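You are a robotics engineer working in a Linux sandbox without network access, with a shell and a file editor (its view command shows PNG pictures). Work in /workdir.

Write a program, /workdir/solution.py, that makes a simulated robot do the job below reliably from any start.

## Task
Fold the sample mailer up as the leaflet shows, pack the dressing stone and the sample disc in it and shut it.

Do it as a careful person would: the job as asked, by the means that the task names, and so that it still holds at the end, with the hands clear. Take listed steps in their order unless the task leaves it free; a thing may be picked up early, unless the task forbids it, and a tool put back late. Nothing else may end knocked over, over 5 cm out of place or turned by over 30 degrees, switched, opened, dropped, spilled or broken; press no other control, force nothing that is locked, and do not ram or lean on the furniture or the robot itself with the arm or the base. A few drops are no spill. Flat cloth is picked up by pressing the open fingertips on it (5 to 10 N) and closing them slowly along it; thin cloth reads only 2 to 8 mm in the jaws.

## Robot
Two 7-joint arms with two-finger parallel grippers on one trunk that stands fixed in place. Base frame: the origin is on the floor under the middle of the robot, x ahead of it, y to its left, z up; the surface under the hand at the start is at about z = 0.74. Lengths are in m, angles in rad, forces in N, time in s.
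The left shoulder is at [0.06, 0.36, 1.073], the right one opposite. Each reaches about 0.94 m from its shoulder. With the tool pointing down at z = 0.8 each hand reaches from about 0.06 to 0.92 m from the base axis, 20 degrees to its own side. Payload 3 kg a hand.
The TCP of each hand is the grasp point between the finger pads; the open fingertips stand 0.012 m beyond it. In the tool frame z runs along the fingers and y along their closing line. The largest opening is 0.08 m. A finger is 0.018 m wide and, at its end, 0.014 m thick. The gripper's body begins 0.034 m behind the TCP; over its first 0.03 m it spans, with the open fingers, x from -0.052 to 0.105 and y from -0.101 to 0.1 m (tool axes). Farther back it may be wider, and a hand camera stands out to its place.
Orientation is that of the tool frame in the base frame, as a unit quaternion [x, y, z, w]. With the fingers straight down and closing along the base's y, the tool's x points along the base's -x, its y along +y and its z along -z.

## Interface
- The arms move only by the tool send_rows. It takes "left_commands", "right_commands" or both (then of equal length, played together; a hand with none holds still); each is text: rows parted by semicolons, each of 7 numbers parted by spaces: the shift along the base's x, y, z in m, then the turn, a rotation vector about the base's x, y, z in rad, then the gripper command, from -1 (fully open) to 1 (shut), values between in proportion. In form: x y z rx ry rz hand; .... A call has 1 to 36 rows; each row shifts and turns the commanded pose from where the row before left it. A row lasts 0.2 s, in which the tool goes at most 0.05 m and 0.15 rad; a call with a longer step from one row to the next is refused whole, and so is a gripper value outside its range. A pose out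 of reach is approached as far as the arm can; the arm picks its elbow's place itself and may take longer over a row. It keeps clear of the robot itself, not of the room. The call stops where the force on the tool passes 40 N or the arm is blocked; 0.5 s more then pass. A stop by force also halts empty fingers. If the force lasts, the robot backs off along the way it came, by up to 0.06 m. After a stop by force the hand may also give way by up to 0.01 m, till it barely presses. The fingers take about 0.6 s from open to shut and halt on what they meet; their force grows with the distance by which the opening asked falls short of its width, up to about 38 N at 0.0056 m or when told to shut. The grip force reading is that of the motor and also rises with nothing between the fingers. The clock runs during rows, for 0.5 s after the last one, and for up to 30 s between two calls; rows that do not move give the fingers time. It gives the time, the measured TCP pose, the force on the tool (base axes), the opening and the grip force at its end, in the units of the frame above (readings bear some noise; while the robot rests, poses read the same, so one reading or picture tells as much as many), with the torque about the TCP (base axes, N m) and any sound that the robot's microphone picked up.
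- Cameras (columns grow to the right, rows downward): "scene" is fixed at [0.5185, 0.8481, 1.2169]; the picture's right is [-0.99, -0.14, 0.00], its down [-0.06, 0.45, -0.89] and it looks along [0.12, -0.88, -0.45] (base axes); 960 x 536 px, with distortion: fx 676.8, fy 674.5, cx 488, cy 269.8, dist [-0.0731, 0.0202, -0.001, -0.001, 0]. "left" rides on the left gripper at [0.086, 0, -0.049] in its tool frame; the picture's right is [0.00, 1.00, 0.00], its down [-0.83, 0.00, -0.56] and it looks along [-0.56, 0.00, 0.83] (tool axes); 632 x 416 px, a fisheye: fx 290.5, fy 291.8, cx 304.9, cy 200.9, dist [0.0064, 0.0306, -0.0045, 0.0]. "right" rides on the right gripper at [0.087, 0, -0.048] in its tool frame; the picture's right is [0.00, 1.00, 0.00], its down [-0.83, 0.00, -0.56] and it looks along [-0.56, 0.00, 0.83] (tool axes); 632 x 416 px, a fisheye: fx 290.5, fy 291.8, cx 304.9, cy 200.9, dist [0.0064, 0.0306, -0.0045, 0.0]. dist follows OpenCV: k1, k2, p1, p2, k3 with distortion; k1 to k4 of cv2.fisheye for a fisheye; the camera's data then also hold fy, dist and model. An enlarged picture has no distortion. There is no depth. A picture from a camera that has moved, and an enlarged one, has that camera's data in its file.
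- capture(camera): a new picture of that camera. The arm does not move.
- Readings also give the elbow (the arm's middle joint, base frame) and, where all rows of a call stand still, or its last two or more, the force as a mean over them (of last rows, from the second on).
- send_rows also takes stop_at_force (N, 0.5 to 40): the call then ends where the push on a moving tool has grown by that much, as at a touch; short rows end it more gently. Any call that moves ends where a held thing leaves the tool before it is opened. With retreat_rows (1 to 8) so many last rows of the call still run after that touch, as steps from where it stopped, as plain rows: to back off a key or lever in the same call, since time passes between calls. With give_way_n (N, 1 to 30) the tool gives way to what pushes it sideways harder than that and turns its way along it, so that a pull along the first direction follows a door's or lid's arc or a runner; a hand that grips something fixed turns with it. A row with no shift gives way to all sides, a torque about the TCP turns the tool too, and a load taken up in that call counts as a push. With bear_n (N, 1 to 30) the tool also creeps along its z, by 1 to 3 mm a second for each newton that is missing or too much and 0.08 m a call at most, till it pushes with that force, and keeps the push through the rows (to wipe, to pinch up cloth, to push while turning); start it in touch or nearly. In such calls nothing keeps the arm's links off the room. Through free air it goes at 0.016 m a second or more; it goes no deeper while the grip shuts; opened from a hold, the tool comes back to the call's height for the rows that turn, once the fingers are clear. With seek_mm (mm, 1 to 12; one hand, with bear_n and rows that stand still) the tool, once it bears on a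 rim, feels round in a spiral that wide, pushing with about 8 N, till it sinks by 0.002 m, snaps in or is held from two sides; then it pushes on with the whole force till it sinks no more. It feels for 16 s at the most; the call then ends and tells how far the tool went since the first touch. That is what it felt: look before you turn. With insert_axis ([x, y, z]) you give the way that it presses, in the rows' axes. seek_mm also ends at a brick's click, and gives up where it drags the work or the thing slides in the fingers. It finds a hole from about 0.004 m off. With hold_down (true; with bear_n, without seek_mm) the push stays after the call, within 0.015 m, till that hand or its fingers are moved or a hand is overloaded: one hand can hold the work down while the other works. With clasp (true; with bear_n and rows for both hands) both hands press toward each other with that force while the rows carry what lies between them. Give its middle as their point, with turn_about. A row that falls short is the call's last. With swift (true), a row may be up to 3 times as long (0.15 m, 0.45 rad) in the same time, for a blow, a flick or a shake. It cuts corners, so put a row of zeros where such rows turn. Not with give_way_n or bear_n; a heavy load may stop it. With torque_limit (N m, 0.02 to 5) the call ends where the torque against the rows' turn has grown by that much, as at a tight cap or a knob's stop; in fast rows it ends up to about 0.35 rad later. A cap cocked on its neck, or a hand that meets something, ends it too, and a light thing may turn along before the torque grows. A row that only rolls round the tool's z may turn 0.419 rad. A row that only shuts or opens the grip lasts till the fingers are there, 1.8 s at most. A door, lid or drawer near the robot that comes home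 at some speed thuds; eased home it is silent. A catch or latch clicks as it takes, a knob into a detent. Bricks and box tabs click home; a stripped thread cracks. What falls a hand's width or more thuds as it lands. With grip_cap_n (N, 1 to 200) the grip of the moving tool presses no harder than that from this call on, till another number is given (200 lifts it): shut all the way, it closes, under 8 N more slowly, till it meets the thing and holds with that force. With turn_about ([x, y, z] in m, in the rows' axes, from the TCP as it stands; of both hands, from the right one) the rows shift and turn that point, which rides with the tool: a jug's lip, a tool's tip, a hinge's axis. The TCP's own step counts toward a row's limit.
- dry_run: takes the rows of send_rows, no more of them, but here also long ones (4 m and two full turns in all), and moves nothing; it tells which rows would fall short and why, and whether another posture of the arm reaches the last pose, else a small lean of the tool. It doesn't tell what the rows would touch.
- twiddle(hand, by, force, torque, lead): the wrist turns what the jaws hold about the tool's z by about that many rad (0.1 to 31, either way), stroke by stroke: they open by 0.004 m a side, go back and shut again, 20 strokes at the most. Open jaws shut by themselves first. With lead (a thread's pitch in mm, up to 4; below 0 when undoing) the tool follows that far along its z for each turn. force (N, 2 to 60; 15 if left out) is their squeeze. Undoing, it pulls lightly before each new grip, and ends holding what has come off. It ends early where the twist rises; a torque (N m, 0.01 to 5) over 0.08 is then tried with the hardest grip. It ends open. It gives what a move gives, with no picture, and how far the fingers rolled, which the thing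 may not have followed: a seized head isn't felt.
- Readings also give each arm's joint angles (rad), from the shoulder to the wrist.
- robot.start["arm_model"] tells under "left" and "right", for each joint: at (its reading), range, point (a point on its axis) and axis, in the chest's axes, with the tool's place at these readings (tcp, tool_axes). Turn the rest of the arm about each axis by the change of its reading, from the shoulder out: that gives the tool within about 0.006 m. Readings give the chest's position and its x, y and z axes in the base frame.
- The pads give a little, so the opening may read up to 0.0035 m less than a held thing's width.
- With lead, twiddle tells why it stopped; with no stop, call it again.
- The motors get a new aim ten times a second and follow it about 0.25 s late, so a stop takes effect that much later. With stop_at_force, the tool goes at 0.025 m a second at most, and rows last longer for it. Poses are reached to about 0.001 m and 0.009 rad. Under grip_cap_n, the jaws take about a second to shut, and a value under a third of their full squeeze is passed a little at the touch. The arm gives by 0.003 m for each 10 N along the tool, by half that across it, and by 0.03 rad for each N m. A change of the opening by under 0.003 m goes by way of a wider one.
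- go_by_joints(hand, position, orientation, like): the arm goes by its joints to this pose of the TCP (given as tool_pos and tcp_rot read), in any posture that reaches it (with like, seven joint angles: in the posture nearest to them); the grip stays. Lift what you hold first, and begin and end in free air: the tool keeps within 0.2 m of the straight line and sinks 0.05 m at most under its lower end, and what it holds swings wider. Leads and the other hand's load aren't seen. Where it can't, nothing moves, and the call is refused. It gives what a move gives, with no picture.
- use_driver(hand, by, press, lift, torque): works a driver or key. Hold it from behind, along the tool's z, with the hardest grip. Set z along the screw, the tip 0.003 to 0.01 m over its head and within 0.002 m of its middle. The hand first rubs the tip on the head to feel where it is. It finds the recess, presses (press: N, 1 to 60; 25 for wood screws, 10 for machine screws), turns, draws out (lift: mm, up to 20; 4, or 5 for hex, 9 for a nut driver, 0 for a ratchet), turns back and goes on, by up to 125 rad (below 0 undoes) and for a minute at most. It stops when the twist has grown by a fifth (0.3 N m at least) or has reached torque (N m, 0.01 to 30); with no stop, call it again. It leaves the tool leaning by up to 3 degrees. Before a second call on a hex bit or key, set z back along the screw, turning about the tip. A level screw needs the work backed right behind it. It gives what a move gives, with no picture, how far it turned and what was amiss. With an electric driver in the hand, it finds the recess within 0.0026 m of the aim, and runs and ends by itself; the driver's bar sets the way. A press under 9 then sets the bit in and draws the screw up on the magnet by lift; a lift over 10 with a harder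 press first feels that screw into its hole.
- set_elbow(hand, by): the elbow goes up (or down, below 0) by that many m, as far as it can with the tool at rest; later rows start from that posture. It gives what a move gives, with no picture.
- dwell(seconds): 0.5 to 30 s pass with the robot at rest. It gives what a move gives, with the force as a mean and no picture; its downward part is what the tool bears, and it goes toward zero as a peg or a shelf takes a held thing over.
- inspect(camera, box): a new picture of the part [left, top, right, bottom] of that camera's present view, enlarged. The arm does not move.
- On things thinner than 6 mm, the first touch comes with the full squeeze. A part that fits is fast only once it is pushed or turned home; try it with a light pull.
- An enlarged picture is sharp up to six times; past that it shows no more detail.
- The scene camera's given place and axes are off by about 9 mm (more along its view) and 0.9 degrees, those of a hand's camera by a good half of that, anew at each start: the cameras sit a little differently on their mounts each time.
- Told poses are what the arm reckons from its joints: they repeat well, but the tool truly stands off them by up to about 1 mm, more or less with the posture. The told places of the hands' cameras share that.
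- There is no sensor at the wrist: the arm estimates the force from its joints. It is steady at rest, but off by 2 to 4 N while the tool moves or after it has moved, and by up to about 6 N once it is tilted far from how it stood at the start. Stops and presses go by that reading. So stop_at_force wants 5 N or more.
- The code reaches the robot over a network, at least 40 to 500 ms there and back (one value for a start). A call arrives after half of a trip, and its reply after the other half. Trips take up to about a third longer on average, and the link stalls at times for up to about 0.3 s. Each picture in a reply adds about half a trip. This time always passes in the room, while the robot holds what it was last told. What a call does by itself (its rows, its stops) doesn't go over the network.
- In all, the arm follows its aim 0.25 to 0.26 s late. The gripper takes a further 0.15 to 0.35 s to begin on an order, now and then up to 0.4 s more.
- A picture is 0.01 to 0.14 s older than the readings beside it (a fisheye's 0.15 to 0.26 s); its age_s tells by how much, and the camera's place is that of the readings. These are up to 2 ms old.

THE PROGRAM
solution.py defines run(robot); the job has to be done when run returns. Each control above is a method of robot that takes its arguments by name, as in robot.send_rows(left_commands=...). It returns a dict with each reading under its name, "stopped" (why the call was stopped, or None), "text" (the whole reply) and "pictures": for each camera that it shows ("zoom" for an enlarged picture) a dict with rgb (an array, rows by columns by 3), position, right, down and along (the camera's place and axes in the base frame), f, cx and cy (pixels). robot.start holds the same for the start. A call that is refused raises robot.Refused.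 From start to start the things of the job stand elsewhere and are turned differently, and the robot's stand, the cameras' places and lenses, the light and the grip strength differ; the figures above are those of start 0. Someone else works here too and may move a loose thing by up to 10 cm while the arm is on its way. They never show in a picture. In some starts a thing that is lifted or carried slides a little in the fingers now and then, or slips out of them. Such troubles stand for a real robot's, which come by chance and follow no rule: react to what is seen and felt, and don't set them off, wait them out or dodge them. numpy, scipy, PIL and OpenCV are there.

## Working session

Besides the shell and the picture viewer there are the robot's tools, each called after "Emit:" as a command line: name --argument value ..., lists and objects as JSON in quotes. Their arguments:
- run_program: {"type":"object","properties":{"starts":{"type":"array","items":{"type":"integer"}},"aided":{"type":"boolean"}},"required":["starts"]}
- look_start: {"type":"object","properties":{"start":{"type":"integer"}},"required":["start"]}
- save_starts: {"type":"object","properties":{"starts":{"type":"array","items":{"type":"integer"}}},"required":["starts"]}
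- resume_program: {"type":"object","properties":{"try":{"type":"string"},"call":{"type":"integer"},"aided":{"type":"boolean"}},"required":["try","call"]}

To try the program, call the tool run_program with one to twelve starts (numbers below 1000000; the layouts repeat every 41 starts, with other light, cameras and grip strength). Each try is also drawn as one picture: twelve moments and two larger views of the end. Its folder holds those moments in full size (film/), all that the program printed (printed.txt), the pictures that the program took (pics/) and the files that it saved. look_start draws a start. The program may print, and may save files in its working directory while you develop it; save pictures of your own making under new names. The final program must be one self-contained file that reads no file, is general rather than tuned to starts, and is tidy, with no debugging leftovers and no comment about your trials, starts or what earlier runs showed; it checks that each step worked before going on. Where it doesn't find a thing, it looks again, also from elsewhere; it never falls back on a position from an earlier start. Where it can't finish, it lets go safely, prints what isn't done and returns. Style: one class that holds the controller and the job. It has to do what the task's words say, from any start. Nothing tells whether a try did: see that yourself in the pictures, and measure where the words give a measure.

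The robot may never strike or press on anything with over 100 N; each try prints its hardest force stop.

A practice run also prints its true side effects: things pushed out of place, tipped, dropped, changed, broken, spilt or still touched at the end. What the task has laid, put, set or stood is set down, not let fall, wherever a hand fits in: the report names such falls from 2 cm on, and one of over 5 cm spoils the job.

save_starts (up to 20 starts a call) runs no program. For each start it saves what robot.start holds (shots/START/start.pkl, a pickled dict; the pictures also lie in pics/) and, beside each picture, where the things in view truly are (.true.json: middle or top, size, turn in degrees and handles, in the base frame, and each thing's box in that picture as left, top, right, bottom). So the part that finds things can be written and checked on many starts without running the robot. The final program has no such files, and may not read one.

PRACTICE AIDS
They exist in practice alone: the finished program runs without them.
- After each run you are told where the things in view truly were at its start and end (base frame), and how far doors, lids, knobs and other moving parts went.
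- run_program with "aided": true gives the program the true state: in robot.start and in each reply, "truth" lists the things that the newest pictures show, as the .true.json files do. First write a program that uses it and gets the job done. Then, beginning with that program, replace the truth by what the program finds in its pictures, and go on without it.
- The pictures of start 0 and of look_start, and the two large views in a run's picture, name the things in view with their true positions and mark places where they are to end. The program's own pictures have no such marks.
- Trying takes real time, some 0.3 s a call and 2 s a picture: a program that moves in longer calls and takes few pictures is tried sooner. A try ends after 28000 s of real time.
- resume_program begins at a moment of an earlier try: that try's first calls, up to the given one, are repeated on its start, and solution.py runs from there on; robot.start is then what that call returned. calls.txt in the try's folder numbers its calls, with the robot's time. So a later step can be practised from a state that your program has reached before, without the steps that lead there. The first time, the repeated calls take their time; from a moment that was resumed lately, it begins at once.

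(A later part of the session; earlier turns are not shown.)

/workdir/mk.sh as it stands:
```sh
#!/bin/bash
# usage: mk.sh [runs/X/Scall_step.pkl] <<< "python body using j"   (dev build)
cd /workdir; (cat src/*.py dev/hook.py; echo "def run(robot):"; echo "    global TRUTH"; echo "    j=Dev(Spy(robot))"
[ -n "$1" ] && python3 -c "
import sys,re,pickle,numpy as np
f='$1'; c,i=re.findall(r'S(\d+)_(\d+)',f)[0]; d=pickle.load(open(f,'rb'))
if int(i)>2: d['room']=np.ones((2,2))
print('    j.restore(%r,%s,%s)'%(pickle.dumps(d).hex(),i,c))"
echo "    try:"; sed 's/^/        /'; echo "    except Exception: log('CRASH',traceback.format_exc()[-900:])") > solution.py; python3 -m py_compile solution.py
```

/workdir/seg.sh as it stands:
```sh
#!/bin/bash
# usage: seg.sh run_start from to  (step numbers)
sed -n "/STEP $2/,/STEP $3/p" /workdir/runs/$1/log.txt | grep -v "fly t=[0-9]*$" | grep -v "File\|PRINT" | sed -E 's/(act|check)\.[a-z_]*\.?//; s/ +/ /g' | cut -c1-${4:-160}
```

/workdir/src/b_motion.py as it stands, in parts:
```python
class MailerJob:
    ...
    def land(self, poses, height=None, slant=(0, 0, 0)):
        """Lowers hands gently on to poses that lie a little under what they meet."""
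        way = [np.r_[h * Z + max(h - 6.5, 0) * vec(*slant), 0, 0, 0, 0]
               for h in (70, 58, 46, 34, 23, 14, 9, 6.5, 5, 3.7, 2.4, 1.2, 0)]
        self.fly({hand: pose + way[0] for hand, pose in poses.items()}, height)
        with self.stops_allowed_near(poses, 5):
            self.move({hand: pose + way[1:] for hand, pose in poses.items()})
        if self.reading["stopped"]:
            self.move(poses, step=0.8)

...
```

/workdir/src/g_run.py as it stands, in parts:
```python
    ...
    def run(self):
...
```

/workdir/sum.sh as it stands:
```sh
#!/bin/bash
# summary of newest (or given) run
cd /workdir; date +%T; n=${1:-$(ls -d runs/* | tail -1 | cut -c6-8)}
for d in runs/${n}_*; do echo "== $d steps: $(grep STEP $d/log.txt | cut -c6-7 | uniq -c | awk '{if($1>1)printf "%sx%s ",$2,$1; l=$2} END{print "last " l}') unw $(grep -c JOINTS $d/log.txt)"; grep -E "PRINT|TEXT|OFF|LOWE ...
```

Emit:
run_program --starts '[53,55,52,31]' --aided true

```text
start 53: the program ran to its end; ended at 155 s after 81 calls; force stops 0; side effects: none; picture: runs/062_start53/film.png
truly, at the start (base frame, m): sample mailer middle [0.526, -0.114, 0.741], turned -122.0 degrees; dressing stone middle [0.632, -0.434, 0.748], turned -21.0 degrees; sample mailer inside top [0.529, -0.116, 0.743], turned -122.0 degrees; sample disc middle [0.64, 0.261, 0.748], turned -80.0 degrees; sample mailer left inner wall middle [0.626, 0.049, 0.741], turned to 0.0 degrees (shut 90.0, open 0.0); sample mailer right back ear middle [0.536, -0.254, 0.741], turned to 0.0 degrees (shut 90.0, open 0.0); sample mailer right wall top middle [0.443, -0.248, 0.741], turned to 0.0 degrees (shut 90.0, open 0.0); sample mailer right outer wall middle [0.46, -0.219, 0.741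], turned to -0.0 degrees (shut 90.0, open 0.0); sample mailer left wall top middle [0.609, 0.02, 0.741], turned to 0.0 degrees (shut 90.0, open 0.0); sample mailer right inner wall middle [0.425, -0.276, 0.741], turned to 0.0 degrees (shut 90.0, open 0.0); sample mailer right lid wing middle [0.613, -0.291, 0.741], turned to 0.0 degrees (shut 90.0, open 0.0); sample mailer left outer wall middle [0.591, -0.008, 0.741], turned to -0.0 degrees (shut 90.0, open 0.0); sample mailer right front ear middle [0.395, -0.167, 0.741], turned to -0.0 degrees (shut 90.0, open 0.0); sample mailer back wall middle [0.598, -0.158, 0.741], turned to -0.0 degrees (shut 90.0, open 0.0); sample mailer left front ear middle [0.515, 0.027, 0.741], turned to -0.0 degrees (shut 90.0, open 0.0); sample mailer left back ear middle [0.656, -0.061, 0.741], turned to 0.0 degrees (shut 90.0, open 0.0)
truly, at the end (base frame, m): sample mailer middle [0.57, -0.006, 0.741], turned -176.0 degrees; dressing stone middle [0.632, -0.434, 0.748], turned -21.0 degrees; sample mailer inside top [0.57, -0.01, 0.743], turned -176.0 degrees; sample disc middle [0.639, 0.46, 0.748], turned -79.0 degrees; sample mailer tuck flap middle [0.584, -0.213, 0.858], turned to 0.1 degrees (shut 90.0, open 0.0); sample mailer right lid wing middle [0.476, -0.157, 0.81], turned to 0.2 degrees (shut 90.0, open 0.0); sample mailer lid middle [0.58, -0.15, 0.81], turned to -0.1 degrees (shut 90.0, open 0.0); sample mailer left lid wing middle [0.684, -0.143, 0.81], turned to 0.5 degrees (shut 90.0, open 0.0); sample mailer right back ear middle [0.462, -0.09, 0.759], turned to 0.1 degrees (shut 90.0, open 0.0); sample mailer back wall middle [0.575, -0.084, 0.76], turned to 37.3 degrees (shut 90.0, open 0.0); sample mailer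 front wall middle [0.565, 0.07, 0.762], turned to 43.3 degrees (shut 90.0, open 0.0); sample mailer right front ear middle [0.452, 0.062, 0.761], turned to 0.1 degrees (shut 90.0, open 0.0); sample mailer left front ear middle [0.679, 0.077, 0.761], turned to 0.0 degrees (shut 90.0, open 0.0); sample mailer left back ear middle [0.689, -0.075, 0.759], turned to 0.3 degrees (shut 90.0, open 0.0); sample mailer right outer wall middle [0.446, -0.014, 0.742], turned to 0.4 degrees (shut 90.0, open 0.0); sample mailer right wall top middle [0.413, -0.016, 0.742], turned to -0.0 degrees (shut 90.0, open 0.0)
truly, parts that move: sample mailer left inner wall turns from 90 (shut) to 0 (open) degrees: 0 at the start, 0 to 0.1 on the way, 0.1 at the end; sample mailer right back ear turns from 90 (shut) to 0 (open) degrees: 0 at the start, 0 to 0.1 on the way, 0.1 at the end; sample mailer right wall top turns from 90 (shut) to 0 (open) degrees: 0 at the start, 0 to 0 on the way, -0 at the end; sample mailer right outer wall turns from 90 (shut) to 0 (open) degrees: -0 at the start, -0 to 1.6 on the way, 0.4 at the end; sample mailer left wall top turns from 90 (shut) to 0 (open) degrees: 0 at the start, 0 to 0 on the way, -0 at the end; sample mailer right inner wall turns from 90 (shut) to 0 (open) degrees: 0 at the start, 0 to 0 on the way, -0 at the end; sample mailer right lid wing turns from 90 (shut) to 0 (open) degrees: 0 at the start, 0 to 0.2 on the way, 0.2 at the end; sample mailer left outer wall turns from 90 (shut) to 0 (open) degrees: -0 at the start, -0 to 1.2 on the way, 0.4 at the end

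start 55: the program ran to its end; ended at 184 s after 90 calls; force stops 0; side effects: none; picture: runs/062_start55/film.png
truly, at the start (base frame, m): sample mailer middle [0.561, -0.1, 0.741], turned -133.0 degrees; dressing stone middle [0.452, -0.407, 0.748], turned 41.0 degrees; sample mailer inside top [0.564, -0.103, 0.743], turned -133.0 degrees; sample disc middle [0.516, 0.298, 0.748], turned -137.0 degrees; sample mailer left front ear middle [0.579, 0.039, 0.741], turned to -0.0 degrees (shut 90.0, open 0.0); sample mailer front wall middle [0.5, -0.043, 0.741], turned to 0.0 degrees (shut 90.0, open 0.0); sample mailer right lid wing middle [0.611, -0.292, 0.741], turned to 0.0 degrees (shut 90.0, open 0.0); sample mailer left outer wall middle [0.646, -0.01, 0.741], turned to -0.0 degrees (shut 90.0, open 0.0); sample mailer left wall top middle [0.669, 0.014, 0.741], turned to 0.0 degrees (shut 90.0, open 0.0); sample mailer right back ear middle [0.543, -0.24, 0.741], turned to 0.0 degrees (shut 90.0, open 0.0); sample mailer right front ear middle [0.422, -0.126, 0.741], turned to -0.0 degrees (shut 90.0, open 0.0); sample mailer left inner wall middle [0.692, 0.038, 0.741], turned to 0.0 degrees (shut 90.0, open 0.0); sample mailer right inner wall middle [0.43, -0.239, 0.741], turned to 0.0 degrees (shut 90.0, open 0.0); sample mailer right wall top middle [0.452, -0.215, 0.741], turned to 0.0 degrees (shut 90.0, open 0.0); sample mailer tuck flap middle [0.74, -0.27, 0.741], turned to -0.0 degrees (shut 90.0, open 0.0); sample mailer lid middle [0.683, -0.215, 0.741], turned to -0.0 degrees (shut 90.0, open 0.0)
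truly, at the end (base frame, m): sample mailer middle [0.569, -0.008, 0.741], turned -177.0 degrees; dressing stone middle [0.45, -0.46, 0.748], turned 41.0 degrees; sample mailer inside top [0.569, -0.012, 0.743], turned -177.0 degrees; sample disc middle [0.516, 0.459, 0.748], turned -136.0 degrees; sample mailer tuck flap middle [0.581, -0.214, 0.86], turned to 0.0 degrees (shut 90.0, open 0.0); sample mailer right lid wing middle [0.473, -0.158, 0.811], turned to 0.1 degrees (shut 90.0, open 0.0); sample mailer lid middle [0.577, -0.151, 0.811], turned to -0.1 degrees (shut 90.0, open 0.0); sample mailer left lid wing middle [0.682, -0.145, 0.811], turned to 0.2 degrees (shut 90.0, open 0.0); sample mailer right back ear middle [0.46, -0.091, 0.759], turned to 0.1 degrees (shut 90.0, open 0.0); sample mailer back wall middle [0.573, -0.086, 0.76], turned to 37.9 degrees (shut 90.0, open 0.0); sample mailer front wall middle [0.564, 0.068, 0.762], turned to 43.1 degrees (shut 90.0, open 0.0); sample mailer right front ear middle [0.451, 0.061, 0.761], turned to 0.1 degrees (shut 90.0, open 0.0); sample mailer left front ear middle [0.678, 0.074, 0.761], turned to 0.0 degrees (shut 90.0, open 0.0); sample mailer left back ear middle [0.687, -0.078, 0.759], turned to 0.2 degrees (shut 90.0, open 0.0); sample mailer right outer wall middle [0.445, -0.015, 0.742], turned to 0.4 degrees (shut 90.0, open 0.0); sample mailer right wall top middle [0.411, -0.017, 0.742], turned to -0.0 degrees (shut 90.0, open 0.0)
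truly, parts that move: sample mailer left front ear turns from 90 (shut) to 0 (open) degrees: -0 at the start, -0 to -0 on the way, 0 at the end; sample mailer front wall turns from 90 (shut) to 0 (open) degrees: 0 at the start, -2.6 to 87.1 on the way, 43.1 at the end; sample mailer right lid wing turns from 90 (shut) to 0 (open) degrees: 0 at the start, 0 to 0.2 on the way, 0.1 at the end; sample mailer left outer wall turns from 90 (shut) to 0 (open) degrees: -0 at the start, -0 to 1 on the way, 0.4 at the end; sample mailer left wall top turns from 90 (shut) to 0 (open) degrees: 0 at the start, 0 to 0 on the way, -0 at the end; sample mailer right back ear turns from 90 (shut) to 0 (open) degrees: 0 at the start, 0 to 0.1 on the way, 0.1 at the end; sample mailer right front ear turns from 90 (shut) to 0 (open) degrees: -0 at the start, -0 to 0.1 on the way, 0.1 at the end; sample mailer left inner wall turns from 90 (shut) to 0 (open) degrees: 0 at the start, 0 to 0.1 on the way, 0.1 at the end

start 52: the program ran to its end; ended at 175 s after 91 calls; force stops 0; side effects: none; picture: runs/062_start52/film.png
truly, at the start (base frame, m): sample mailer middle [0.643, -0.161, 0.741], turned -28.0 degrees; dressing stone middle [0.536, -0.387, 0.748], turned -155.0 degrees; sample mailer inside top [0.645, -0.157, 0.743], turned -28.0 degrees; sample disc middle [0.773, 0.209, 0.748], turned 150.0 degrees; sample mailer left front ear middle [0.504, -0.181, 0.741], turned to -0.0 degrees (shut 90.0, open 0.0); sample mailer front wall middle [0.604, -0.235, 0.741], turned to 0.0 degrees (shut 90.0, open 0.0); sample mailer left outer wall middle [0.534, -0.103, 0.741], turned to -0.0 degrees (shut 90.0, open 0.0); sample mailer left wall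 top middle [0.504, -0.087, 0.741], turned to 0.0 degrees (shut 90.0, open 0.0); sample mailer left inner wall middle [0.475, -0.071, 0.741], turned to 0.0 degrees (shut 90.0, open 0.0); sample mailer right front ear middle [0.705, -0.288, 0.741], turned to -0.0 degrees (shut 90.0, open 0.0); sample mailer left back ear middle [0.582, -0.034, 0.741], turned to 0.0 degrees (shut 90.0, open 0.0); sample mailer back wall middle [0.683, -0.086, 0.741], turned to -0.0 degrees (shut 90.0, open 0.0); sample mailer right outer wall middle [0.753, -0.219, 0.741], turned to -0.0 degrees (shut 90.0, open 0.0); sample mailer right wall top middle [0.783, -0.235, 0.741], turned to 0.0 degrees (shut 90.0, open 0.0)
truly, at the end (base frame, m): sample mailer middle [0.646, 0.005, 0.741], turned 0.0 degrees; dressing stone middle [0.537, -0.459, 0.748], turned -155.0 degrees; sample mailer inside top [0.646, 0.009, 0.743], turned 0.0 degrees; sample disc middle [0.675, 0.459, 0.748], turned 150.0 degrees; sample mailer tuck flap middle [0.647, 0.212, 0.858], turned to -0.0 degrees (shut 90.0, open 0.0); sample mailer left lid wing middle [0.542, 0.15, 0.81], turned to 0.2 degrees (shut 90.0, open 0.0); sample mailer lid middle [0.647, 0.149, 0.81], turned to -0.0 degrees (shut 90.0, open 0.0); sample mailer left back ear middle [0.533, 0.082, 0.759], turned to 0.4 degrees (shut 90.0, open 0.0); sample mailer left front ear middle [0.532, -0.07, 0.761], turned to 0.1 degrees (shut 90.0, open 0.0); sample mailer right lid wing middle [0.751, 0.149, 0.81], turned to 0.0 degrees (shut 90.0, open 0.0); sample mailer back wall middle [0.646, 0.083, 0.76], turned to 37.1 degrees (shut 90.0, open 0.0); sample mailer front wall middle [0.646, -0.072, 0.762], turned to 43.0 degrees (shut 90.0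, open 0.0); sample mailer left wall top middle [0.488, 0.005, 0.742], turned to -0.0 degrees (shut 90.0, open 0.0); sample mailer left outer wall middle [0.522, 0.005, 0.742], turned to 0.5 degrees (shut 90.0, open 0.0); sample mailer left inner wall middle [0.455, 0.005, 0.742], turned to -0.0 degrees (shut 90.0, open 0.0)
truly, parts that move: sample mailer left front ear turns from 90 (shut) to 0 (open) degrees: -0 at the start, -0 to 0.1 on the way, 0.1 at the end; sample mailer front wall turns from 90 (shut) to 0 (open) degrees: 0 at the start, -4.5 to 87.7 on the way, 43 at the end; sample mailer left outer wall turns from 90 (shut) to 0 (open) degrees: -0 at the start, -0 to 1.3 on the way, 0.5 at the end; sample mailer left wall top turns from 90 (shut) to 0 (open) degrees: 0 at the start, 0 to 0 on the way, -0 at the end; sample mailer left inner wall turns from 90 (shut) to 0 (open) degrees: 0 at the start, 0 to 0 on the way, -0 at the end; sample mailer right front ear turns from 90 (shut) to 0 (open) degrees: -0 at the start, -0 to 0.6 on the way, 0.4 at the end; sample mailer left back ear turns from 90 (shut) to 0 (open) degrees: 0 at the start, 0 to 0.4 on the way, 0.4 at the end; sample mailer back wall turns from 90 (shut) to 0 (open) degrees: -0 at the start, -0 to 79.5 on the way, 37.1 at the end

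start 31: the program ran to its end; ended at 164 s after 91 calls; force stops 1, the hardest at 40 N; side effects: none; picture: runs/062_start31/film.png
truly, at the start (base frame, m): sample mailer middle [0.57, -0.02, 0.741], turned -31.0 degrees; dressing stone middle [0.73, -0.441, 0.748], turned 174.0 degrees; sample mailer inside top [0.572, -0.017, 0.743], turned -31.0 degrees; sample disc middle [0.501, 0.313, 0.748], turned -148.0 degrees; sample mailer left lid wing middle [0.565, 0.177, 0.741], turned to 0.0 degrees (shut 90.0, open 0.0); sample mailer left back ear middle [0.514, 0.109, 0.741], turned to 0.0 degrees (shut 90.0, open 0.0); sample mailer front wall middle [0.527, -0.093, 0.741], turned to 0.0 degrees (shut 90.0, open 0.0); sample mailer right front ear middle [0.625, -0.15, 0.741], turned to -0.0 degrees (shut 90.0, open 0.0); sample mailer left wall top middle [0.434, 0.06, 0.741], turned to -0.0 degrees (shut 90.0, open 0.0); sample mailer left inner wall middle [0.405, 0.077, 0.741], turned to 0.0 degrees (shut 90.0, open 0.0); sample mailer left outer wall middle [0.463, 0.043, 0.741], turned to -0.0 degrees (shut 90.0, open 0.0); sample mailer lid middle [0.655, 0.124, 0.741], turned to -0.0 degrees (shut 90.0, open 0.0); sample mailer back wall middle [0.613, 0.053, 0.741], turned to -0.0 degrees (shut 90.0, open 0.0); sample mailer left front ear middle [0.43, -0.034, 0.741], turned to -0.0 degrees (shut 90.0, open 0.0); sample mailer tuck flap middle [0.695, 0.192, 0.741], turned to -0.0 degrees (shut 90.0, open 0.0); sample mailer right outer wall middle [0.677, -0.083, 0.741], turned to -0.0 degrees (shut 90.0, open 0.0)
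truly, at the end (base frame, m): sample mailer middle [0.594, 0.008, 0.741], turned -3.0 degrees; dressing stone middle [0.679, -0.46, 0.748], turned 174.0 degrees; sample mailer inside top [0.594, 0.012, 0.743], turned -3.0 degrees; sample disc middle [0.499, 0.46, 0.748], turned -148.0 degrees; sample mailer tuck flap middle [0.603, 0.215, 0.858], turned to 0.0 degrees (shut 90.0, open 0.0); sample mailer left lid wing middle [0.496, 0.157, 0.811], turned to 0.2 degrees (shut 90.0, open 0.0); sample mailer lid middle [0.6, 0.152, 0.81], turned to -0.1 degrees (shut 90.0, open 0.0); sample mailer right lid wing middle [0.704, 0.147, 0.811], turned to 0.1 degrees (shut 90.0, open 0.0); sample mailer left back ear middle [0.484, 0.09, 0.759], turned to 0.2 degrees (shut 90.0, open 0.0); sample mailer back wall middle [0.597, 0.086, 0.76], turned to 37.4 degrees (shut 90.0, open 0.0); sample mailer left front ear middle [0.477, -0.062, 0.761], turned to 0.1 degrees (shut 90.0, open 0.0); sample mailer front wall middle [0.59, -0.068, 0.762], turned to 42.9 degrees (shut 90.0, open 0.0); sample mailer right back ear middle [0.711, 0.08, 0.759], turned to 0.0 degrees (shut 90.0, open 0.0); sample mailer right front ear middle [0.704, -0.073, 0.761], turned to 0.0 degrees (shut 90.0, open 0.0); sample mailer left outer wall middle [0.47, 0.014, 0.742], turned to 0.4 degrees (shut 90.0, open 0.0); sample mailer left wall top middle [0.436, 0.015, 0.742], turned to -0.0 degrees (shut 90.0, open 0.0)
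truly, parts that move: sample mailer left lid wing turns from 90 (shut) to 0 (open) degrees: 0 at the start, 0 to 0.2 on the way, 0.2 at the end; sample mailer left back ear turns from 90 (shut) to 0 (open) degrees: 0 at the start, 0 to 0.2 on the way, 0.2 at the end; sample mailer front wall turns from 90 (shut) to 0 (open) degrees: 0 at the start, -4.7 to 87.5 on the way, 42.9 at the end; sample mailer right front ear turns from 90 (shut) to 0 (open) degrees: -0 at the start, -0 to 0.1 on the way, 0 at the end; sample mailer left wall top turns from 90 (shut) to 0 (open) degrees: -0 at the start, -0 to -0 on the way, -0 at the end; sample mailer left inner wall turns from 90 (shut) to 0 (open) degrees: 0 at the start, 0 to 0 on the way, -0 at the end; sample mailer left outer wall turns from 90 (shut) to 0 (open) degrees: -0 at the start, -0 to 1.5 on the way, 0.4 at the end; sample mailer lid turns from 90 (shut) to 0 (open) degrees: -0 at the start, -0.1 to 0.4 on the way, -0.1 at the end
```

```bash
cd /workdir && ./sum.sh; for s in 52 53 31; do ./seg.sh 062_start$s 03 99 150 | grep "catch_edge\|tip_floor\|LOOK" | sed 's/tip_floor.//'; done
```

```text
23:22:32
== runs/062_start31 steps: last 03 unw 0
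#48 act.lay_across.land t=76 TEXT ['stopped in row 12 (right hand): the force on the tool passed its limit at 40 N 
PRINT The mailer is folded, packed and shut.
== runs/062_start52 steps: last 03 unw 1
PRINT The mailer is folded, packed and shut.
== runs/062_start53 steps: last 03 unw 0
PRINT The mailer is folded, packed and shut.
== runs/062_start55 steps: last 03 unw 0
PRINT The mailer is folded, packed and shut.
#63 catch_edge.land t=114 d=[-0.2 -1. ] -0.1 |l e=[1. 0.1 7.4] F=[-3 2 15] |r e=[-0.5 -0.5 1.5] F=[-2 -4 6]
#64 catch_edge t=116 d=[-0.2 -1. ] -0.1 |l e=[1. 0.2 7.5] F=[-3 3 15]
#65 catch_edge t=117 d=[-0.2 -1. ] -0.1 |l e=[1. 0.2 7.5] F=[-3 2 15]
#66 catch_edge t=118 d=[-0.2 -1. ] -0.1 |l e=[1. 0.2 7.5] F=[-3 3 14]
#67 catch_edge t=120 d=[-0.2 -1. ] -0.1 |l e=[1. 0.2 7.5] F=[-2 3 14] |r e=[ 0.1 -4.2 1.2] F=[ -1 -12 4] rw=78.2
#68 t=128 front=7 back=79 d=[0.9 1.2] 0.1 tilt79 |r e=[ 0.9 -1.5 3.2] F=[-1 -5 6]
#70 t=135 front=1 back=39 d=[0.7 0.6] -0.1 tilt39
LOOK7 03creasewalls 0.007 #76 [647.4 4. 359.7] d=[-1.3 -2.6] -0.1 front=-4/1 tuck=3/-0
LOOK8 03creasewalls 0.005 #90 [647.1 5.6 359.9] d=[-1. -1.2] -0.2 floor=-1/0 front=44/43 back=36/37 tuck=3/-0
#51 catch_edge.land t=91 d=[-0.4 0.8] 0.3 |l e=[-0.5 0.2 2.2] F=[ 4 -4 6] |r e=[-1. -0. 7.2] F=[ 4 3 18]
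#52 catch_edge t=92 d=[-0.4 0.8] 0.3 |r e=[-1. -0.1 7.2] F=[ 5 3 18]
#53 catch_edge t=94 d=[-0.4 0.8] 0.3 |r e=[-1. -0.1 7.2] F=[ 5 4 19]
#54 catch_edge t=94 d=[-0.5 0.8] 0.2 |r e=[-1. -0.1 7.2] F=[ 5 3 19]
#55 catch_edge t=95 d=[-0.5 0.8] 0.2 |r e=[-1. -0.1 7.2] F=[ 5 3 18]
#56 catch_edge t=96 d=[-0.5 0.8] 0.2 |r e=[-1. -0.1 7.2] F=[ 5 3 18]
#57 catch_edge t=98 d=[-0.5 0.8] 0.2 |l e=[-0.6 -4.2 1.4] F=[ 3 -14 8] lw=77.4 |r e=[-1. -0.1 7.2] F=[ 4 3 18]
#58 t=106 Ro=2 back=80 front=5 d=[-0.8 2.1] 0.5 tilt80 |r e=[-2.4 1.4 3.3] F=[-1 1 10]
#60 t=114 back=40 front=1 d=[-0.5 1.8] 0.7 tilt40 |r e=[-2.3 0.9 3.4] F=[-1 0 11]
LOOK6 03creasewalls 0.008 #66 [569.4 -6.3 183.4] d=[-0.6 -0.5] 0.2 front=-2/1 lid=0/0 tuck=4/0
LOOK7 03creasewalls 0.003 #80 [570.1 -5.2 183.5] d=[-0.1 0.4] 0.3 floor=0/0 front=42/43 tuck=4/0
#62 catch_edge.land t=104 d=[1.8 0.1] 0.1 |l e=[ 1. -0.7 7.2] F=[-4 0 15]
#63 catch_edge t=106 d=[1.8 0.1] 0.1 |l e=[ 1. -0.7 7.2] F=[-4 0 15]
#64 catch_edge t=107 d=[1.8 0.1] 0.1 |l e=[ 1. -0.7 7.2] F=[-4 0 15]
#65 catch_edge t=108 d=[1.8 0.1] 0.1 |l e=[ 1.1 -0.7 7.2] F=[-4 0 15]
#66 catch_edge t=108 d=[1.8 0.1] 0.1 |l e=[ 1.1 -0.7 7.2] F=[-4 0 15]
#67 catch_edge t=111 d=[1.8 0.1] 0.1 |l e=[ 1.1 -0.7 7.2] F=[-4 0 15] |r e=[ 0.2 -3.9 1.2] F=[ -2 -11 6] rw=78.6
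#68 t=118 front=5 back=80 d=[2.6 1.9] 0.1 tilt80 |l e=[1.7 0.9 2.5] F=[1 1 7]
#70 t=126 front=1 back=40 d=[2. 1.1] -0.2 tilt40 |l e=[1.6 0.1 2.6] F=[1 0 7]
LOOK7 03creasewalls 0.008 #76 [592.3 7.5 357.4] d=[ 1.1 -2.1] 0.1 front=-4/1 tuck=3/0
LOOK8 03creasewalls 0.007 #90 [592.7 7.4 357.4] d=[0.7 0.3] -0.0 floor=0/0 front=42/43 tuck=-1/0
```

```bash
cd /workdir && sed -i 's/14, 9, 6.5, 5, 3.7, 2.4, 1.2, 0)\]/14, 9, 6.5, 5, 3.9, 3, 2.2, 1.4, 0.7, 0)]/' src/b_motion.py && ./mk.sh <<'E'
j.limit=4; j.run()
E
```

```text
(no output)
```

Emit:
run_program --starts '[31,47,57,61,63,66,67,68,69,70,74,75]' --aided true

```text
start 31: the program ran to its end; ended at 852 s after 405 calls; force stops 0; side effects: none; picture: runs/063_start31/film.png
truly, at the start (base frame, m): sample mailer middle [0.57, -0.02, 0.741], turned -31.0 degrees; dressing stone middle [0.73, -0.441, 0.748], turned 174.0 degrees; sample mailer inside top [0.572, -0.017, 0.743], turned -31.0 degrees; sample disc middle [0.501, 0.313, 0.748], turned -148.0 degrees; sample mailer left lid wing middle [0.565, 0.177, 0.741], turned to 0.0 degrees (shut 90.0, open 0.0); sample mailer left back ear middle [0.514, 0.109, 0.741], turned to 0.0 degrees (shut 90.0, open 0.0); sample mailer front wall middle [0.527, -0.093, 0.741], turned to 0.0 degrees (shut 90.0, open 0.0); sample mailer right front ear middle [0.625, -0.15, 0.741], turned to -0.0 degrees (shut 90.0, open 0.0); sample mailer left wall top middle [0.434, 0.06, 0.741], turned to -0.0 degrees (shut 90.0, open 0.0); sample mailer left inner wall middle [0.405, 0.077, 0.741], turned to 0.0 degrees (shut 90.0, open 0.0); sample mailer left outer wall middle [0.463, 0.043, 0.741], turned to -0.0 degrees (shut 90.0, open 0.0);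 sample mailer lid middle [0.655, 0.124, 0.741], turned to -0.0 degrees (shut 90.0, open 0.0); sample mailer back wall middle [0.613, 0.053, 0.741], turned to -0.0 degrees (shut 90.0, open 0.0); sample mailer left front ear middle [0.43, -0.034, 0.741], turned to -0.0 degrees (shut 90.0, open 0.0); sample mailer tuck flap middle [0.695, 0.192, 0.741], turned to -0.0 degrees (shut 90.0, open 0.0); sample mailer right outer wall middle [0.677, -0.083, 0.741], turned to -0.0 degrees (shut 90.0, open 0.0)
truly, at the end (base frame, m): sample mailer right wall top middle [0.555, -0.093, 0.803], turned to 83.8 degrees (shut 90.0, open 0.0); sample mailer left wall top middle [0.559, 0.088, 0.803], turned to 81.4 degrees (shut 90.0, open 0.0); sample mailer right outer wall middle [0.555, -0.096, 0.772], turned to 89.6 degrees (shut 90.0, open 0.0); sample mailer left outer wall middle [0.559, 0.091, 0.772], turned to 89.6 degrees (shut 90.0, open 0.0); sample mailer right inner wall middle [0.555, -0.089, 0.773], turned to 95.5 degrees (shut 90.0, open 0.0); sample mailer left inner wall middle [0.559, 0.084, 0.774], turned to 97.8 degrees (shut 90.0, open 0.0); sample mailer lid middle [0.557, -0.003, 0.801], turned to 90.3 degrees (shut 90.0, open 0.0); sample mailer tuck flap middle [0.506, -0.002, 0.773], turned to 89.3 degrees (shut 90.0, open 0.0); sample mailer front wall middle [0.503, -0.002, 0.772], turned to 89.1 degrees (shut 90.0, open 0.0)
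truly, parts that move: sample mailer left lid wing turns from 90 (shut) to 0 (open) degrees: 0 at the start, 0 to 162.3 on the way, 95 at the end; sample mailer left back ear turns from 90 (shut) to 0 (open) degrees: 0 at the start, -30.6 to 160.2 on the way, 89.5 at the end; sample mailer front wall turns from 90 (shut) to 0 (open) degrees: 0 at the start, -8.6 to 147.4 on the way, 89.1 at the end; sample mailer right front ear turns from 90 (shut) to 0 (open) degrees: -0 at the start, -25.9 to 160.1 on the way, 89.5 at the end; sample mailer left wall top turns from 90 (shut) to 0 (open) degrees: -0 at the start, -0.2 to 98.2 on the way, 81.4 at the end; sample mailer left inner wall turns from 90 (shut) to 0 (open) degrees: 0 at the start, 0 to 110.4 on the way, 97.8 at the end; sample mailer left outer wall turns from 90 (shut) to 0 (open) degrees: -0 at the start, -0.5 to 90.5 on the way, 89.6 at the end; sample mailer lid turns from 90 (shut) to 0 (open) degrees: -0 at the start, -107.9 to 90.3 on the way, 90.3 at the end

start 47: the program ran to its end; ended at 860 s after 405 calls; force stops 0; side effects: none; picture: runs/063_start47/film.png
truly, at the start (base frame, m): sample mailer middle [0.533, -0.096, 0.741], turned -40.0 degrees; dressing stone middle [0.612, -0.399, 0.748], turned -99.0 degrees; sample mailer inside top [0.535, -0.093, 0.743], turned -40.0 degrees; sample disc middle [0.456, 0.161, 0.748], turned 41.0 degrees; sample mailer left lid wing middle [0.56, 0.099, 0.741], turned to 0.0 degrees (shut 90.0, open 0.0); sample mailer right front ear middle [0.567, -0.233, 0.741], turned to -0.0 degrees (shut 90.0, open 0.0); sample mailer left back ear middle [0.499, 0.04, 0.741], turned to 0.0 degrees (shut 90.0, open 0.0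); sample mailer tuck flap middle [0.691, 0.093, 0.741], turned to -0.0 degrees (shut 90.0, open 0.0); sample mailer lid middle [0.64, 0.032, 0.741], turned to -0.0 degrees (shut 90.0, open 0.0); sample mailer front wall middle [0.479, -0.161, 0.741], turned to 0.0 degrees (shut 90.0, open 0.0); sample mailer right wall top middle [0.654, -0.198, 0.741], turned to 0.0 degrees (shut 90.0, open 0.0); sample mailer right outer wall middle [0.628, -0.176, 0.741], turned to -0.0 degrees (shut 90.0, open 0.0); sample mailer right inner wall middle [0.679, -0.219, 0.741], turned to 0.0 degrees (shut 90.0, open 0.0); sample mailer back wall middle [0.587, -0.031, 0.741], turned to -0.0 degrees (shut 90.0, open 0.0); sample mailer left outer wall middle [0.438, -0.017, 0.741], turned to -0.0 degrees (shut 90.0, open 0.0); sample mailer left wall top middle [0.412, 0.005, 0.741], turned to 0.0 degrees (shut 90.0, open 0.0)
truly, at the end (base frame, m): sample mailer middle [0.494, -0.001, 0.741], turned -91.0 degrees; sample mailer right wall top middle [0.492, -0.091, 0.803], turned to 81.2 degrees (shut 90.0, open 0.0); sample mailer left wall top middle [0.496, 0.089, 0.803], turned to 85.5 degrees (shut 90.0, open 0.0); sample mailer right outer wall middle [0.492, -0.094, 0.772], turned to 89.6 degrees (shut 90.0, open 0.0); sample mailer left outer wall middle [0.496, 0.093, 0.772], turned to 89.6 degrees (shut 90.0, open 0.0); sample mailer right inner wall middle [0.492, -0.087, 0.774], turned to 98.1 degrees (shut 90.0, open 0.0); sample mailer right lid wing middle [0.492, -0.08, 0.78], turned to 96.6 degrees (shut 90.0, open 0.0); sample mailer left lid wing middle [0.496, 0.079, 0.78], turned to 95.0 degrees (shut 90.0, open 0.0); sample mailer left inner wall middle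 [0.496, 0.085, 0.773], turned to 93.8 degrees (shut 90.0, open 0.0); sample mailer lid middle [0.494, -0.001, 0.802], turned to 89.5 degrees (shut 90.0, open 0.0); sample mailer back wall middle [0.547, -0.002, 0.772], turned to 91.0 degrees (shut 90.0, open 0.0); sample mailer tuck flap middle [0.442, 0.0, 0.775], turned to 90.1 degrees (shut 90.0, open 0.0); sample mailer front wall middle [0.439, 0.0, 0.772], turned to 89.4 degrees (shut 90.0, open 0.0)
truly, parts that move: sample mailer left lid wing turns from 90 (shut) to 0 (open) degrees: 0 at the start, 0 to 162.3 on the way, 95 at the end; sample mailer right front ear turns from 90 (shut) to 0 (open) degrees: -0 at the start, -27.8 to 161.6 on the way, 89.5 at the end; sample mailer left back ear turns from 90 (shut) to 0 (open) degrees: 0 at the start, -35.3 to 159.1 on the way, 89.5 at the end; sample mailer tuck flap turns from 90 (shut) to 0 (open) degrees: -0 at the start, -1.2 to 111.1 on the way, 90.1 at the end; sample mailer lid turns from 90 (shut) to 0 (open) degrees: -0 at the start, -108.3 to 89.5 on the way, 89.5 at the end; sample mailer front wall turns from 90 (shut) to 0 (open) degrees: 0 at the start, -4.6 to 148.2 on the way, 89.4 at the end; sample mailer right wall top turns from 90 (shut) to 0 (open) degrees: 0 at the start, 0 to 98.2 on the way, 81.2 at the end; sample mailer right outer wall turns from 90 (shut) to 0 (open) degrees: -0 at the start, -0 to 90.6 on the way, 89.6 at the end

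start 57: the program ran to its end; ended at 834 s after 402 calls; force stops 0; side effects: none; picture: runs/063_start57/film.png
truly, at the start (base frame, m): sample mailer middle [0.529, 0.054, 0.741], turned -108.0 degrees; dressing stone middle [0.575, -0.263, 0.748], turned 28.0 degrees; sample mailer inside top [0.533, 0.053, 0.743], turned -108.0 degrees; sample disc middle [0.755, 0.285, 0.748], turned 93.0 degrees; sample mailer left inner wall middle [0.588, 0.236, 0.741], turned to 0.0 degrees (shut 90.0, open 0.0); sample mailer left wall top middle [0.578, 0.205, 0.741], turned to 0.0 degrees (shut 90.0, open 0.0); sample mailer left outer wall middle [0.567, 0.172, 0.741], turned to -0.0 degrees (shut 90.0, open 0.0); sample mailer left front ear middle [0.485, 0.188, 0.741], turned to -0.0 degrees (shut 90.0, open 0.0); sample mailer left back ear middle [0.643, 0.137, 0.741], turned to 0.0 degrees (shut 90.0, open 0.0); sample mailer right inner wall middle [0.471, -0.128, 0.741], turned to 0.0 degrees (shut 90.0, open 0.0); sample mailer right wall top middle [0.481, -0.096, 0.741], turned to 0.0 degrees (shut 90.0, open 0.0); sample mailer right outer wall middle [0.492, -0.064, 0.741], turned to -0.0 degrees (shut 90.0, open 0.0); sample mailer right back ear middle [0.574, -0.079, 0.741], turned to 0.0 degrees (shut 90.0, open 0.0); sample mailer front wall middle [0.449, 0.08, 0.741], turned to 0.0 degrees (shut 90.0, open 0.0); sample mailer right front ear middle [0.416, -0.029, 0.741], turned to -0.0 degrees (shut 90.0, open 0.0); sample mailer right lid wing middle [0.657, -0.096, 0.741], turned to 0.0 degrees (shut 90.0, open 0.0)
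truly, at the end (base frame, m): sample mailer left wall top middle [0.569, 0.091, 0.803], turned to 81.7 degrees (shut 90.0, open 0.0); sample mailer right wall top middle [0.569, -0.09, 0.803], turned to 84.2 degrees (shut 90.0, open 0.0); sample mailer left outer wall middle [0.569, 0.094, 0.772], turned to 89.6 degrees (shut 90.0, open 0.0); sample mailer right outer wall middle [0.569, -0.093, 0.772], turned to 89.6 degrees (shut 90.0, open 0.0); sample mailer right lid wing middle [0.569, -0.08, 0.78], turned to 94.5 degrees (shut 90.0, open 0.0); sample mailer right inner wall middle [0.569, -0.086, 0.773], turned to 95.1 degrees (shut 90.0, open 0.0); sample mailer lid middle [0.569, 0.001, 0.802], turned to 89.5 degrees (shut 90.0, open 0.0); sample mailer tuck flap middle [0.518, 0.001, 0.774], turned to 90.1 degrees (shut 90.0, open 0.0); sample mailer front wall middle [0.515, 0.001, 0.772], turned to 89.2 degrees (shut 90.0, open 0.0); sample mailer back wall middle [0.622, 0.001, 0.772], turned to 91.1 degrees (shut 90.0, open 0.0)
truly, parts that move: sample mailer left inner wall turns from 90 (shut) to 0 (open) degrees: 0 at the start, 0 to 109.7 on the way, 97.6 at the end; sample mailer left wall top turns from 90 (shut) to 0 (open) degrees: 0 at the start, 0 to 98 on the way, 81.7 at the end; sample mailer left outer wall turns from 90 (shut) to 0 (open) degrees: -0 at the start, -0 to 90.6 on the way, 89.6 at the end; sample mailer left front ear turns from 90 (shut) to 0 (open) degrees: -0 at the start, -23.6 to 159.4 on the way, 89.5 at the end; sample mailer left back ear turns from 90 (shut) to 0 (open) degrees: 0 at the start, -31.2 to 160.1 on the way, 89.5 at the end; sample mailer right inner wall turns from 90 (shut) to 0 (open) degrees: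 0 at the start, 0 to 109.2 on the way, 95.1 at the end; sample mailer right wall top turns from 90 (shut) to 0 (open) degrees: 0 at the start, -0.5 to 97.9 on the way, 84.2 at the end; sample mailer right outer wall turns from 90 (shut) to 0 (open) degrees: -0 at the start, -0.7 to 90.5 on the way, 89.6 at the end

start 61: the program ran to its end; ended at 934 s after 439 calls; force stops 0; side effects: none; picture: runs/063_start61/film.png
truly, at the start (base frame, m): sample mailer middle [0.523, -0.043, 0.741], turned 4.0 degrees; dressing stone middle [0.5, -0.365, 0.748], turned 9.0 degrees; sample mailer inside top [0.522, -0.039, 0.743], turned 4.0 degrees; sample disc middle [0.657, 0.27, 0.748], turned -13.0 degrees; sample mailer right lid wing middle [0.616, 0.131, 0.741], turned to 0.0 degrees (shut 90.0, open 0.0); sample mailer tuck flap middle [0.507, 0.203, 0.741], turned to -0.0 degrees (shut 90.0, open 0.0); sample mailer lid middle [0.512, 0.124, 0.741], turned to -0.0 degrees (shut 90.0, open 0.0); sample mailer right back ear middle [0.631, 0.047, 0.741], turned to 0.0 degrees (shut 90.0, open 0.0); sample mailer back wall middle [0.517, 0.041, 0.741], turned to -0.0 degrees (shut 90.0, open 0.0); sample mailer left front ear middle [0.414, -0.133, 0.741], turned to -0.0 degrees (shut 90.0, open 0.0); sample mailer front wall middle [0.528, -0.127, 0.741], turned to 0.0 degrees (shut 90.0, open 0.0); sample mailer left lid wing middle [0.408, 0.118, 0.741], turned to 0.0 degrees (shut 90.0, open 0.0); sample mailer right wall top middle [0.68, -0.033, 0.741], turned to 0.0 degrees (shut 90.0, open 0.0); sample mailer right outer wall middle [0.646, -0.036, 0.741], turned to -0.0 degrees (shut 90.0, open 0.0); sample mailer right inner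 wall middle [0.713, -0.031, 0.741], turned to 0.0 degrees (shut 90.0, open 0.0); sample mailer left outer wall middle [0.399, -0.051, 0.741], turned to -0.0 degrees (shut 90.0, open 0.0)
truly, at the end (base frame, m): sample mailer left wall top middle [0.524, 0.092, 0.803], turned to 86.6 degrees (shut 90.0, open 0.0); sample mailer right wall top middle [0.521, -0.088, 0.803], turned to 84.2 degrees (shut 90.0, open 0.0); sample mailer left outer wall middle [0.524, 0.096, 0.772], turned to 89.6 degrees (shut 90.0, open 0.0); sample mailer left lid wing middle [0.524, 0.082, 0.78], turned to 95.1 degrees (shut 90.0, open 0.0); sample mailer right outer wall middle [0.521, -0.091, 0.772], turned to 89.6 degrees (shut 90.0, open 0.0); sample mailer left inner wall middle [0.524, 0.088, 0.773], turned to 92.7 degrees (shut 90.0, open 0.0); sample mailer right lid wing middle [0.521, -0.078, 0.78], turned to 94.5 degrees (shut 90.0, open 0.0); sample mailer right inner wall middle [0.521, -0.084, 0.773], turned to 95.1 degrees (shut 90.0, open 0.0); sample mailer lid middle [0.523, 0.002, 0.803], turned to 88.7 degrees (shut 90.0, open 0.0); sample mailer tuck flap middle [0.471, 0.003, 0.776], turned to 90.9 degrees (shut 90.0, open 0.0); sample mailer front wall middle [0.468, 0.003, 0.772], turned to 89.3 degrees (shut 90.0, open 0.0); sample mailer back wall middle [0.576, 0.001, 0.772], turned to 91.1 degrees (shut 90.0, open 0.0)
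truly, parts that move: sample mailer right lid wing turns from 90 (shut) to 0 (open) degrees: 0 at the start, 0 to 161.2 on the way, 94.5 at the end; sample mailer tuck flap turns from 90 (shut) to 0 (open) degrees: -0 at the start, -0 to 111.7 on the way, 90.9 at the end; sample mailer lid turns from 90 (shut) to 0 (open) degrees: -0 at the start, -109.4 to 88.7 on the way, 88.7 at the end; sample mailer right back ear turns from 90 (shut) to 0 (open) degrees: 0 at the start, -29.4 to 160 on the way, 89.5 at the end; sample mailer back wall turns from 90 (shut) to 0 (open) degrees: -0 at the start, -0 to 148.6 on the way, 91.1 at the end; sample mailer left front ear turns from 90 (shut) to 0 (open) degrees: -0 at the start, -24.1 to 160.4 on the way, 89.5 at the end; sample mailer front wall turns from 90 (shut) to 0 (open) degrees: 0 at the start, -4.1 to 146.8 on the way, 89.3 at the end; sample mailer left lid wing turns from 90 (shut) to 0 (open) degrees: 0 at the start, 0 to 162.3 on the way, 95.1 at the end

start 63: the program ran to its end; ended at 934 s after 418 calls; force stops 1, the hardest at 40 N; side effects: none; picture: runs/063_start63/film.png
truly, at the start (base frame, m): sample mailer middle [0.482, -0.03, 0.741], turned -77.0 degrees; dressing stone middle [0.392, -0.276, 0.748], turned 110.0 degrees; sample mailer inside top [0.486, -0.029, 0.743], turned -77.0 degrees; sample disc middle [0.552, 0.366, 0.748], turned 31.0 degrees; sample mailer right inner wall middle [0.524, -0.216, 0.741], turned to 0.0 degrees (shut 90.0, open 0.0); sample mailer right wall top middle [0.517, -0.184, 0.741], turned to 0.0 degrees (shut 90.0, open 0.0); sample mailer right back ear middle [0.588, -0.122, 0.741], turned to 0.0 degrees (shut 90.0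, open 0.0); sample mailer right outer wall middle [0.509, -0.151, 0.741], turned to -0.0 degrees (shut 90.0, open 0.0); sample mailer left lid wing middle [0.622, 0.109, 0.741], turned to 0.0 degrees (shut 90.0, open 0.0); sample mailer left back ear middle [0.538, 0.099, 0.741], turned to 0.0 degrees (shut 90.0, open 0.0); sample mailer right lid wing middle [0.668, -0.095, 0.741], turned to 0.0 degrees (shut 90.0, open 0.0); sample mailer left inner wall middle [0.44, 0.157, 0.741], turned to 0.0 degrees (shut 90.0, open 0.0); sample mailer right front ear middle [0.426, -0.159, 0.741], turned to -0.0 degrees (shut 90.0, open 0.0); sample mailer left wall top middle [0.447, 0.124, 0.741], turned to 0.0 degrees (shut 90.0, open 0.0); sample mailer left outer wall middle [0.454, 0.091, 0.741], turned to -0.0 degrees (shut 90.0, open 0.0); sample mailer back wall middle [0.564, -0.011, 0.741], turned to -0.0 degrees (shut 90.0, open 0.0)
truly, at the end (base frame, m): sample mailer left wall top middle [0.472, 0.091, 0.803], turned to 87.5 degrees (shut 90.0, open 0.0); sample mailer right wall top middle [0.473, -0.089, 0.803], turned to 81.6 degrees (shut 90.0, open 0.0); sample mailer left outer wall middle [0.472, 0.094, 0.772], turned to 89.5 degrees (shut 90.0, open 0.0); sample mailer right outer wall middle [0.473, -0.093, 0.772], turned to 89.6 degrees (shut 90.0, open 0.0); sample mailer left lid wing middle [0.472, 0.081, 0.78], turned to 95.5 degrees (shut 90.0, open 0.0); sample mailer left inner wall middle [0.472, 0.087, 0.773], turned to 91.9 degrees (shut 90.0, open 0.0); sample mailer right lid wing middle [0.473, -0.079, 0.78], turned to 94.3 degrees (shut 90.0, open 0.0); sample mailer right inner wall middle [0.473, -0.085, 0.774], turned to 97.6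 degrees (shut 90.0, open 0.0); sample mailer lid middle [0.473, 0.001, 0.802], turned to 89.3 degrees (shut 90.0, open 0.0); sample mailer back wall middle [0.526, 0.001, 0.772], turned to 91.0 degrees (shut 90.0, open 0.0); sample mailer tuck flap middle [0.421, 0.001, 0.775], turned to 90.3 degrees (shut 90.0, open 0.0); sample mailer front wall middle [0.418, 0.001, 0.772], turned to 89.3 degrees (shut 90.0, open 0.0)
truly, parts that move: sample mailer right inner wall turns from 90 (shut) to 0 (open) degrees: 0 at the start, -0.8 to 103.3 on the way, 97.6 at the end; sample mailer right wall top turns from 90 (shut) to 0 (open) degrees: 0 at the start, -1 to 98.9 on the way, 81.6 at the end; sample mailer right back ear turns from 90 (shut) to 0 (open) degrees: 0 at the start, -31.4 to 160.2 on the way, 89.5 at the end; sample mailer right outer wall turns from 90 (shut) to 0 (open) degrees: -0 at the start, -0 to 90.5 on the way, 89.6 at the end; sample mailer left lid wing turns from 90 (shut) to 0 (open) degrees: 0 at the start, 0 to 162.9 on the way, 95.5 at the end; sample mailer left back ear turns from 90 (shut) to 0 (open) degrees: 0 at the start, -31.4 to 159.7 on the way, 89.5 at the end; sample mailer right lid wing turns from 90 (shut) to 0 (open) degrees: 0 at the start, 0 to 160.9 on the way, 94.3 at the end; sample mailer left inner wall turns from 90 (shut) to 0 (open) degrees: 0 at the start, 0 to 111.4 on the way, 91.9 at the end

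start 66: the program ran to its end; ended at 865 s after 403 calls; force stops 0; side effects: none; picture: runs/063_start66/film.png
truly, at the start (base frame, m): sample mailer middle [0.516, -0.008, 0.741], turned -112.0 degrees; dressing stone middle [0.503, -0.296, 0.748], turned -9.0 degrees; sample mailer inside top [0.519, -0.009, 0.743], turned -112.0 degrees; sample disc middle [0.495, 0.394, 0.748], turned 19.0 degrees; sample mailer right lid wing middle [0.631, -0.168, 0.741], turned to 0.0 degrees (shut 90.0, open 0.0); sample mailer right back ear middle [0.55, -0.144, 0.741], turned to 0.0 degrees (shut 90.0, open 0.0); sample mailer left inner wall middle [0.588, 0.169, 0.741], turned to 0.0 degrees (shut 90.0, open 0.0); sample mailer left wall top middle [0.575, 0.138, 0.741], turned to 0.0 degrees (shut 90.0, open 0.0); sample mailer right inner wall middle [0.443, -0.185, 0.741], turned to 0.0 degrees (shut 90.0, open 0.0); sample mailer right wall top middle [0.456, -0.154, 0.741], turned to 0.0 degrees (shut 90.0, open 0.0); sample mailer lid middle [0.671, -0.071, 0.741], turned to -0.0 degrees (shut 90.0, open 0.0); sample mailer tuck flap middle [0.744, -0.101, 0.741], turned to -0.0 degrees (shut 90.0, open 0.0); sample mailer right outer wall middle [0.469, -0.123, 0.741], turned to -0.0 degrees (shut 90.0, open 0.0); sample mailer left outer wall middle [0.562, 0.107, 0.741], turned to -0.0 degrees (shut 90.0, open 0.0); sample mailer left front ear middle [0.482, 0.129, 0.741], turned to -0.0 degrees (shut 90.0, open 0.0); sample mailer back wall middle [0.594, -0.04, 0.741], turned to -0.0 degrees (shut 90.0, open 0.0)
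truly, at the end (base frame, m): sample mailer right wall top middle [0.512, -0.094, 0.803], turned to 81.7 degrees (shut 90.0, open 0.0); sample mailer left wall top middle [0.519, 0.087, 0.803], turned to 81.1 degrees (shut 90.0, open 0.0); sample mailer right outer wall middle [0.512, -0.097, 0.772], turned to 89.6 degrees (shut 90.0, open 0.0); sample mailer right inner wall middle [0.512, -0.09, 0.774], turned to 97.6 degrees (shut 90.0, open 0.0); sample mailer left outer wall middle [0.519, 0.09, 0.772], turned to 89.6 degrees (shut 90.0, open 0.0); sample mailer left inner wall middle [0.519, 0.083, 0.774], turned to 98.2 degrees (shut 90.0, open 0.0); sample mailer lid middle [0.516, -0.004, 0.801], turned to 90.3 degrees (shut 90.0, open 0.0); sample mailer tuck flap middle [0.464, -0.002, 0.773], turned to 89.4 degrees (shut 90.0, open 0.0); sample mailer front wall middle [0.461, -0.001, 0.772], turned to 89.2 degrees (shut 90.0, open 0.0)
truly, parts that move: sample mailer right lid wing turns from 90 (shut) to 0 (open) degrees: 0 at the start, 0 to 163.3 on the way, 95.6 at the end; sample mailer right back ear turns from 90 (shut) to 0 (open) degrees: 0 at the start, -31.3 to 160.5 on the way, 89.5 at the end; sample mailer left inner wall turns from 90 (shut) to 0 (open) degrees: 0 at the start, 0 to 110.1 on the way, 98.2 at the end; sample mailer left wall top turns from 90 (shut) to 0 (open) degrees: 0 at the start, 0 to 97.9 on the way, 81.1 at the end; sample mailer right inner wall turns from 90 (shut) to 0 (open) degrees: 0 at the start, 0 to 110.6 on the way, 97.6 at the end; sample mailer right wall top turns from 90 (shut) to 0 (open) degrees: 0 at the start, -0.5 to 98 on the way, 81.7 at the end; sample mailer lid turns from 90 (shut) to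 0 (open) degrees: -0 at the start, -107.9 to 90.3 on the way, 90.3 at the end; sample mailer tuck flap turns from 90 (shut) to 0 (open) degrees: -0 at the start, -0.4 to 111.3 on the way, 89.4 at the end

start 67: the program ran to its end; ended at 896 s after 406 calls; force stops 0; side effects: none; picture: runs/063_start67/film.png
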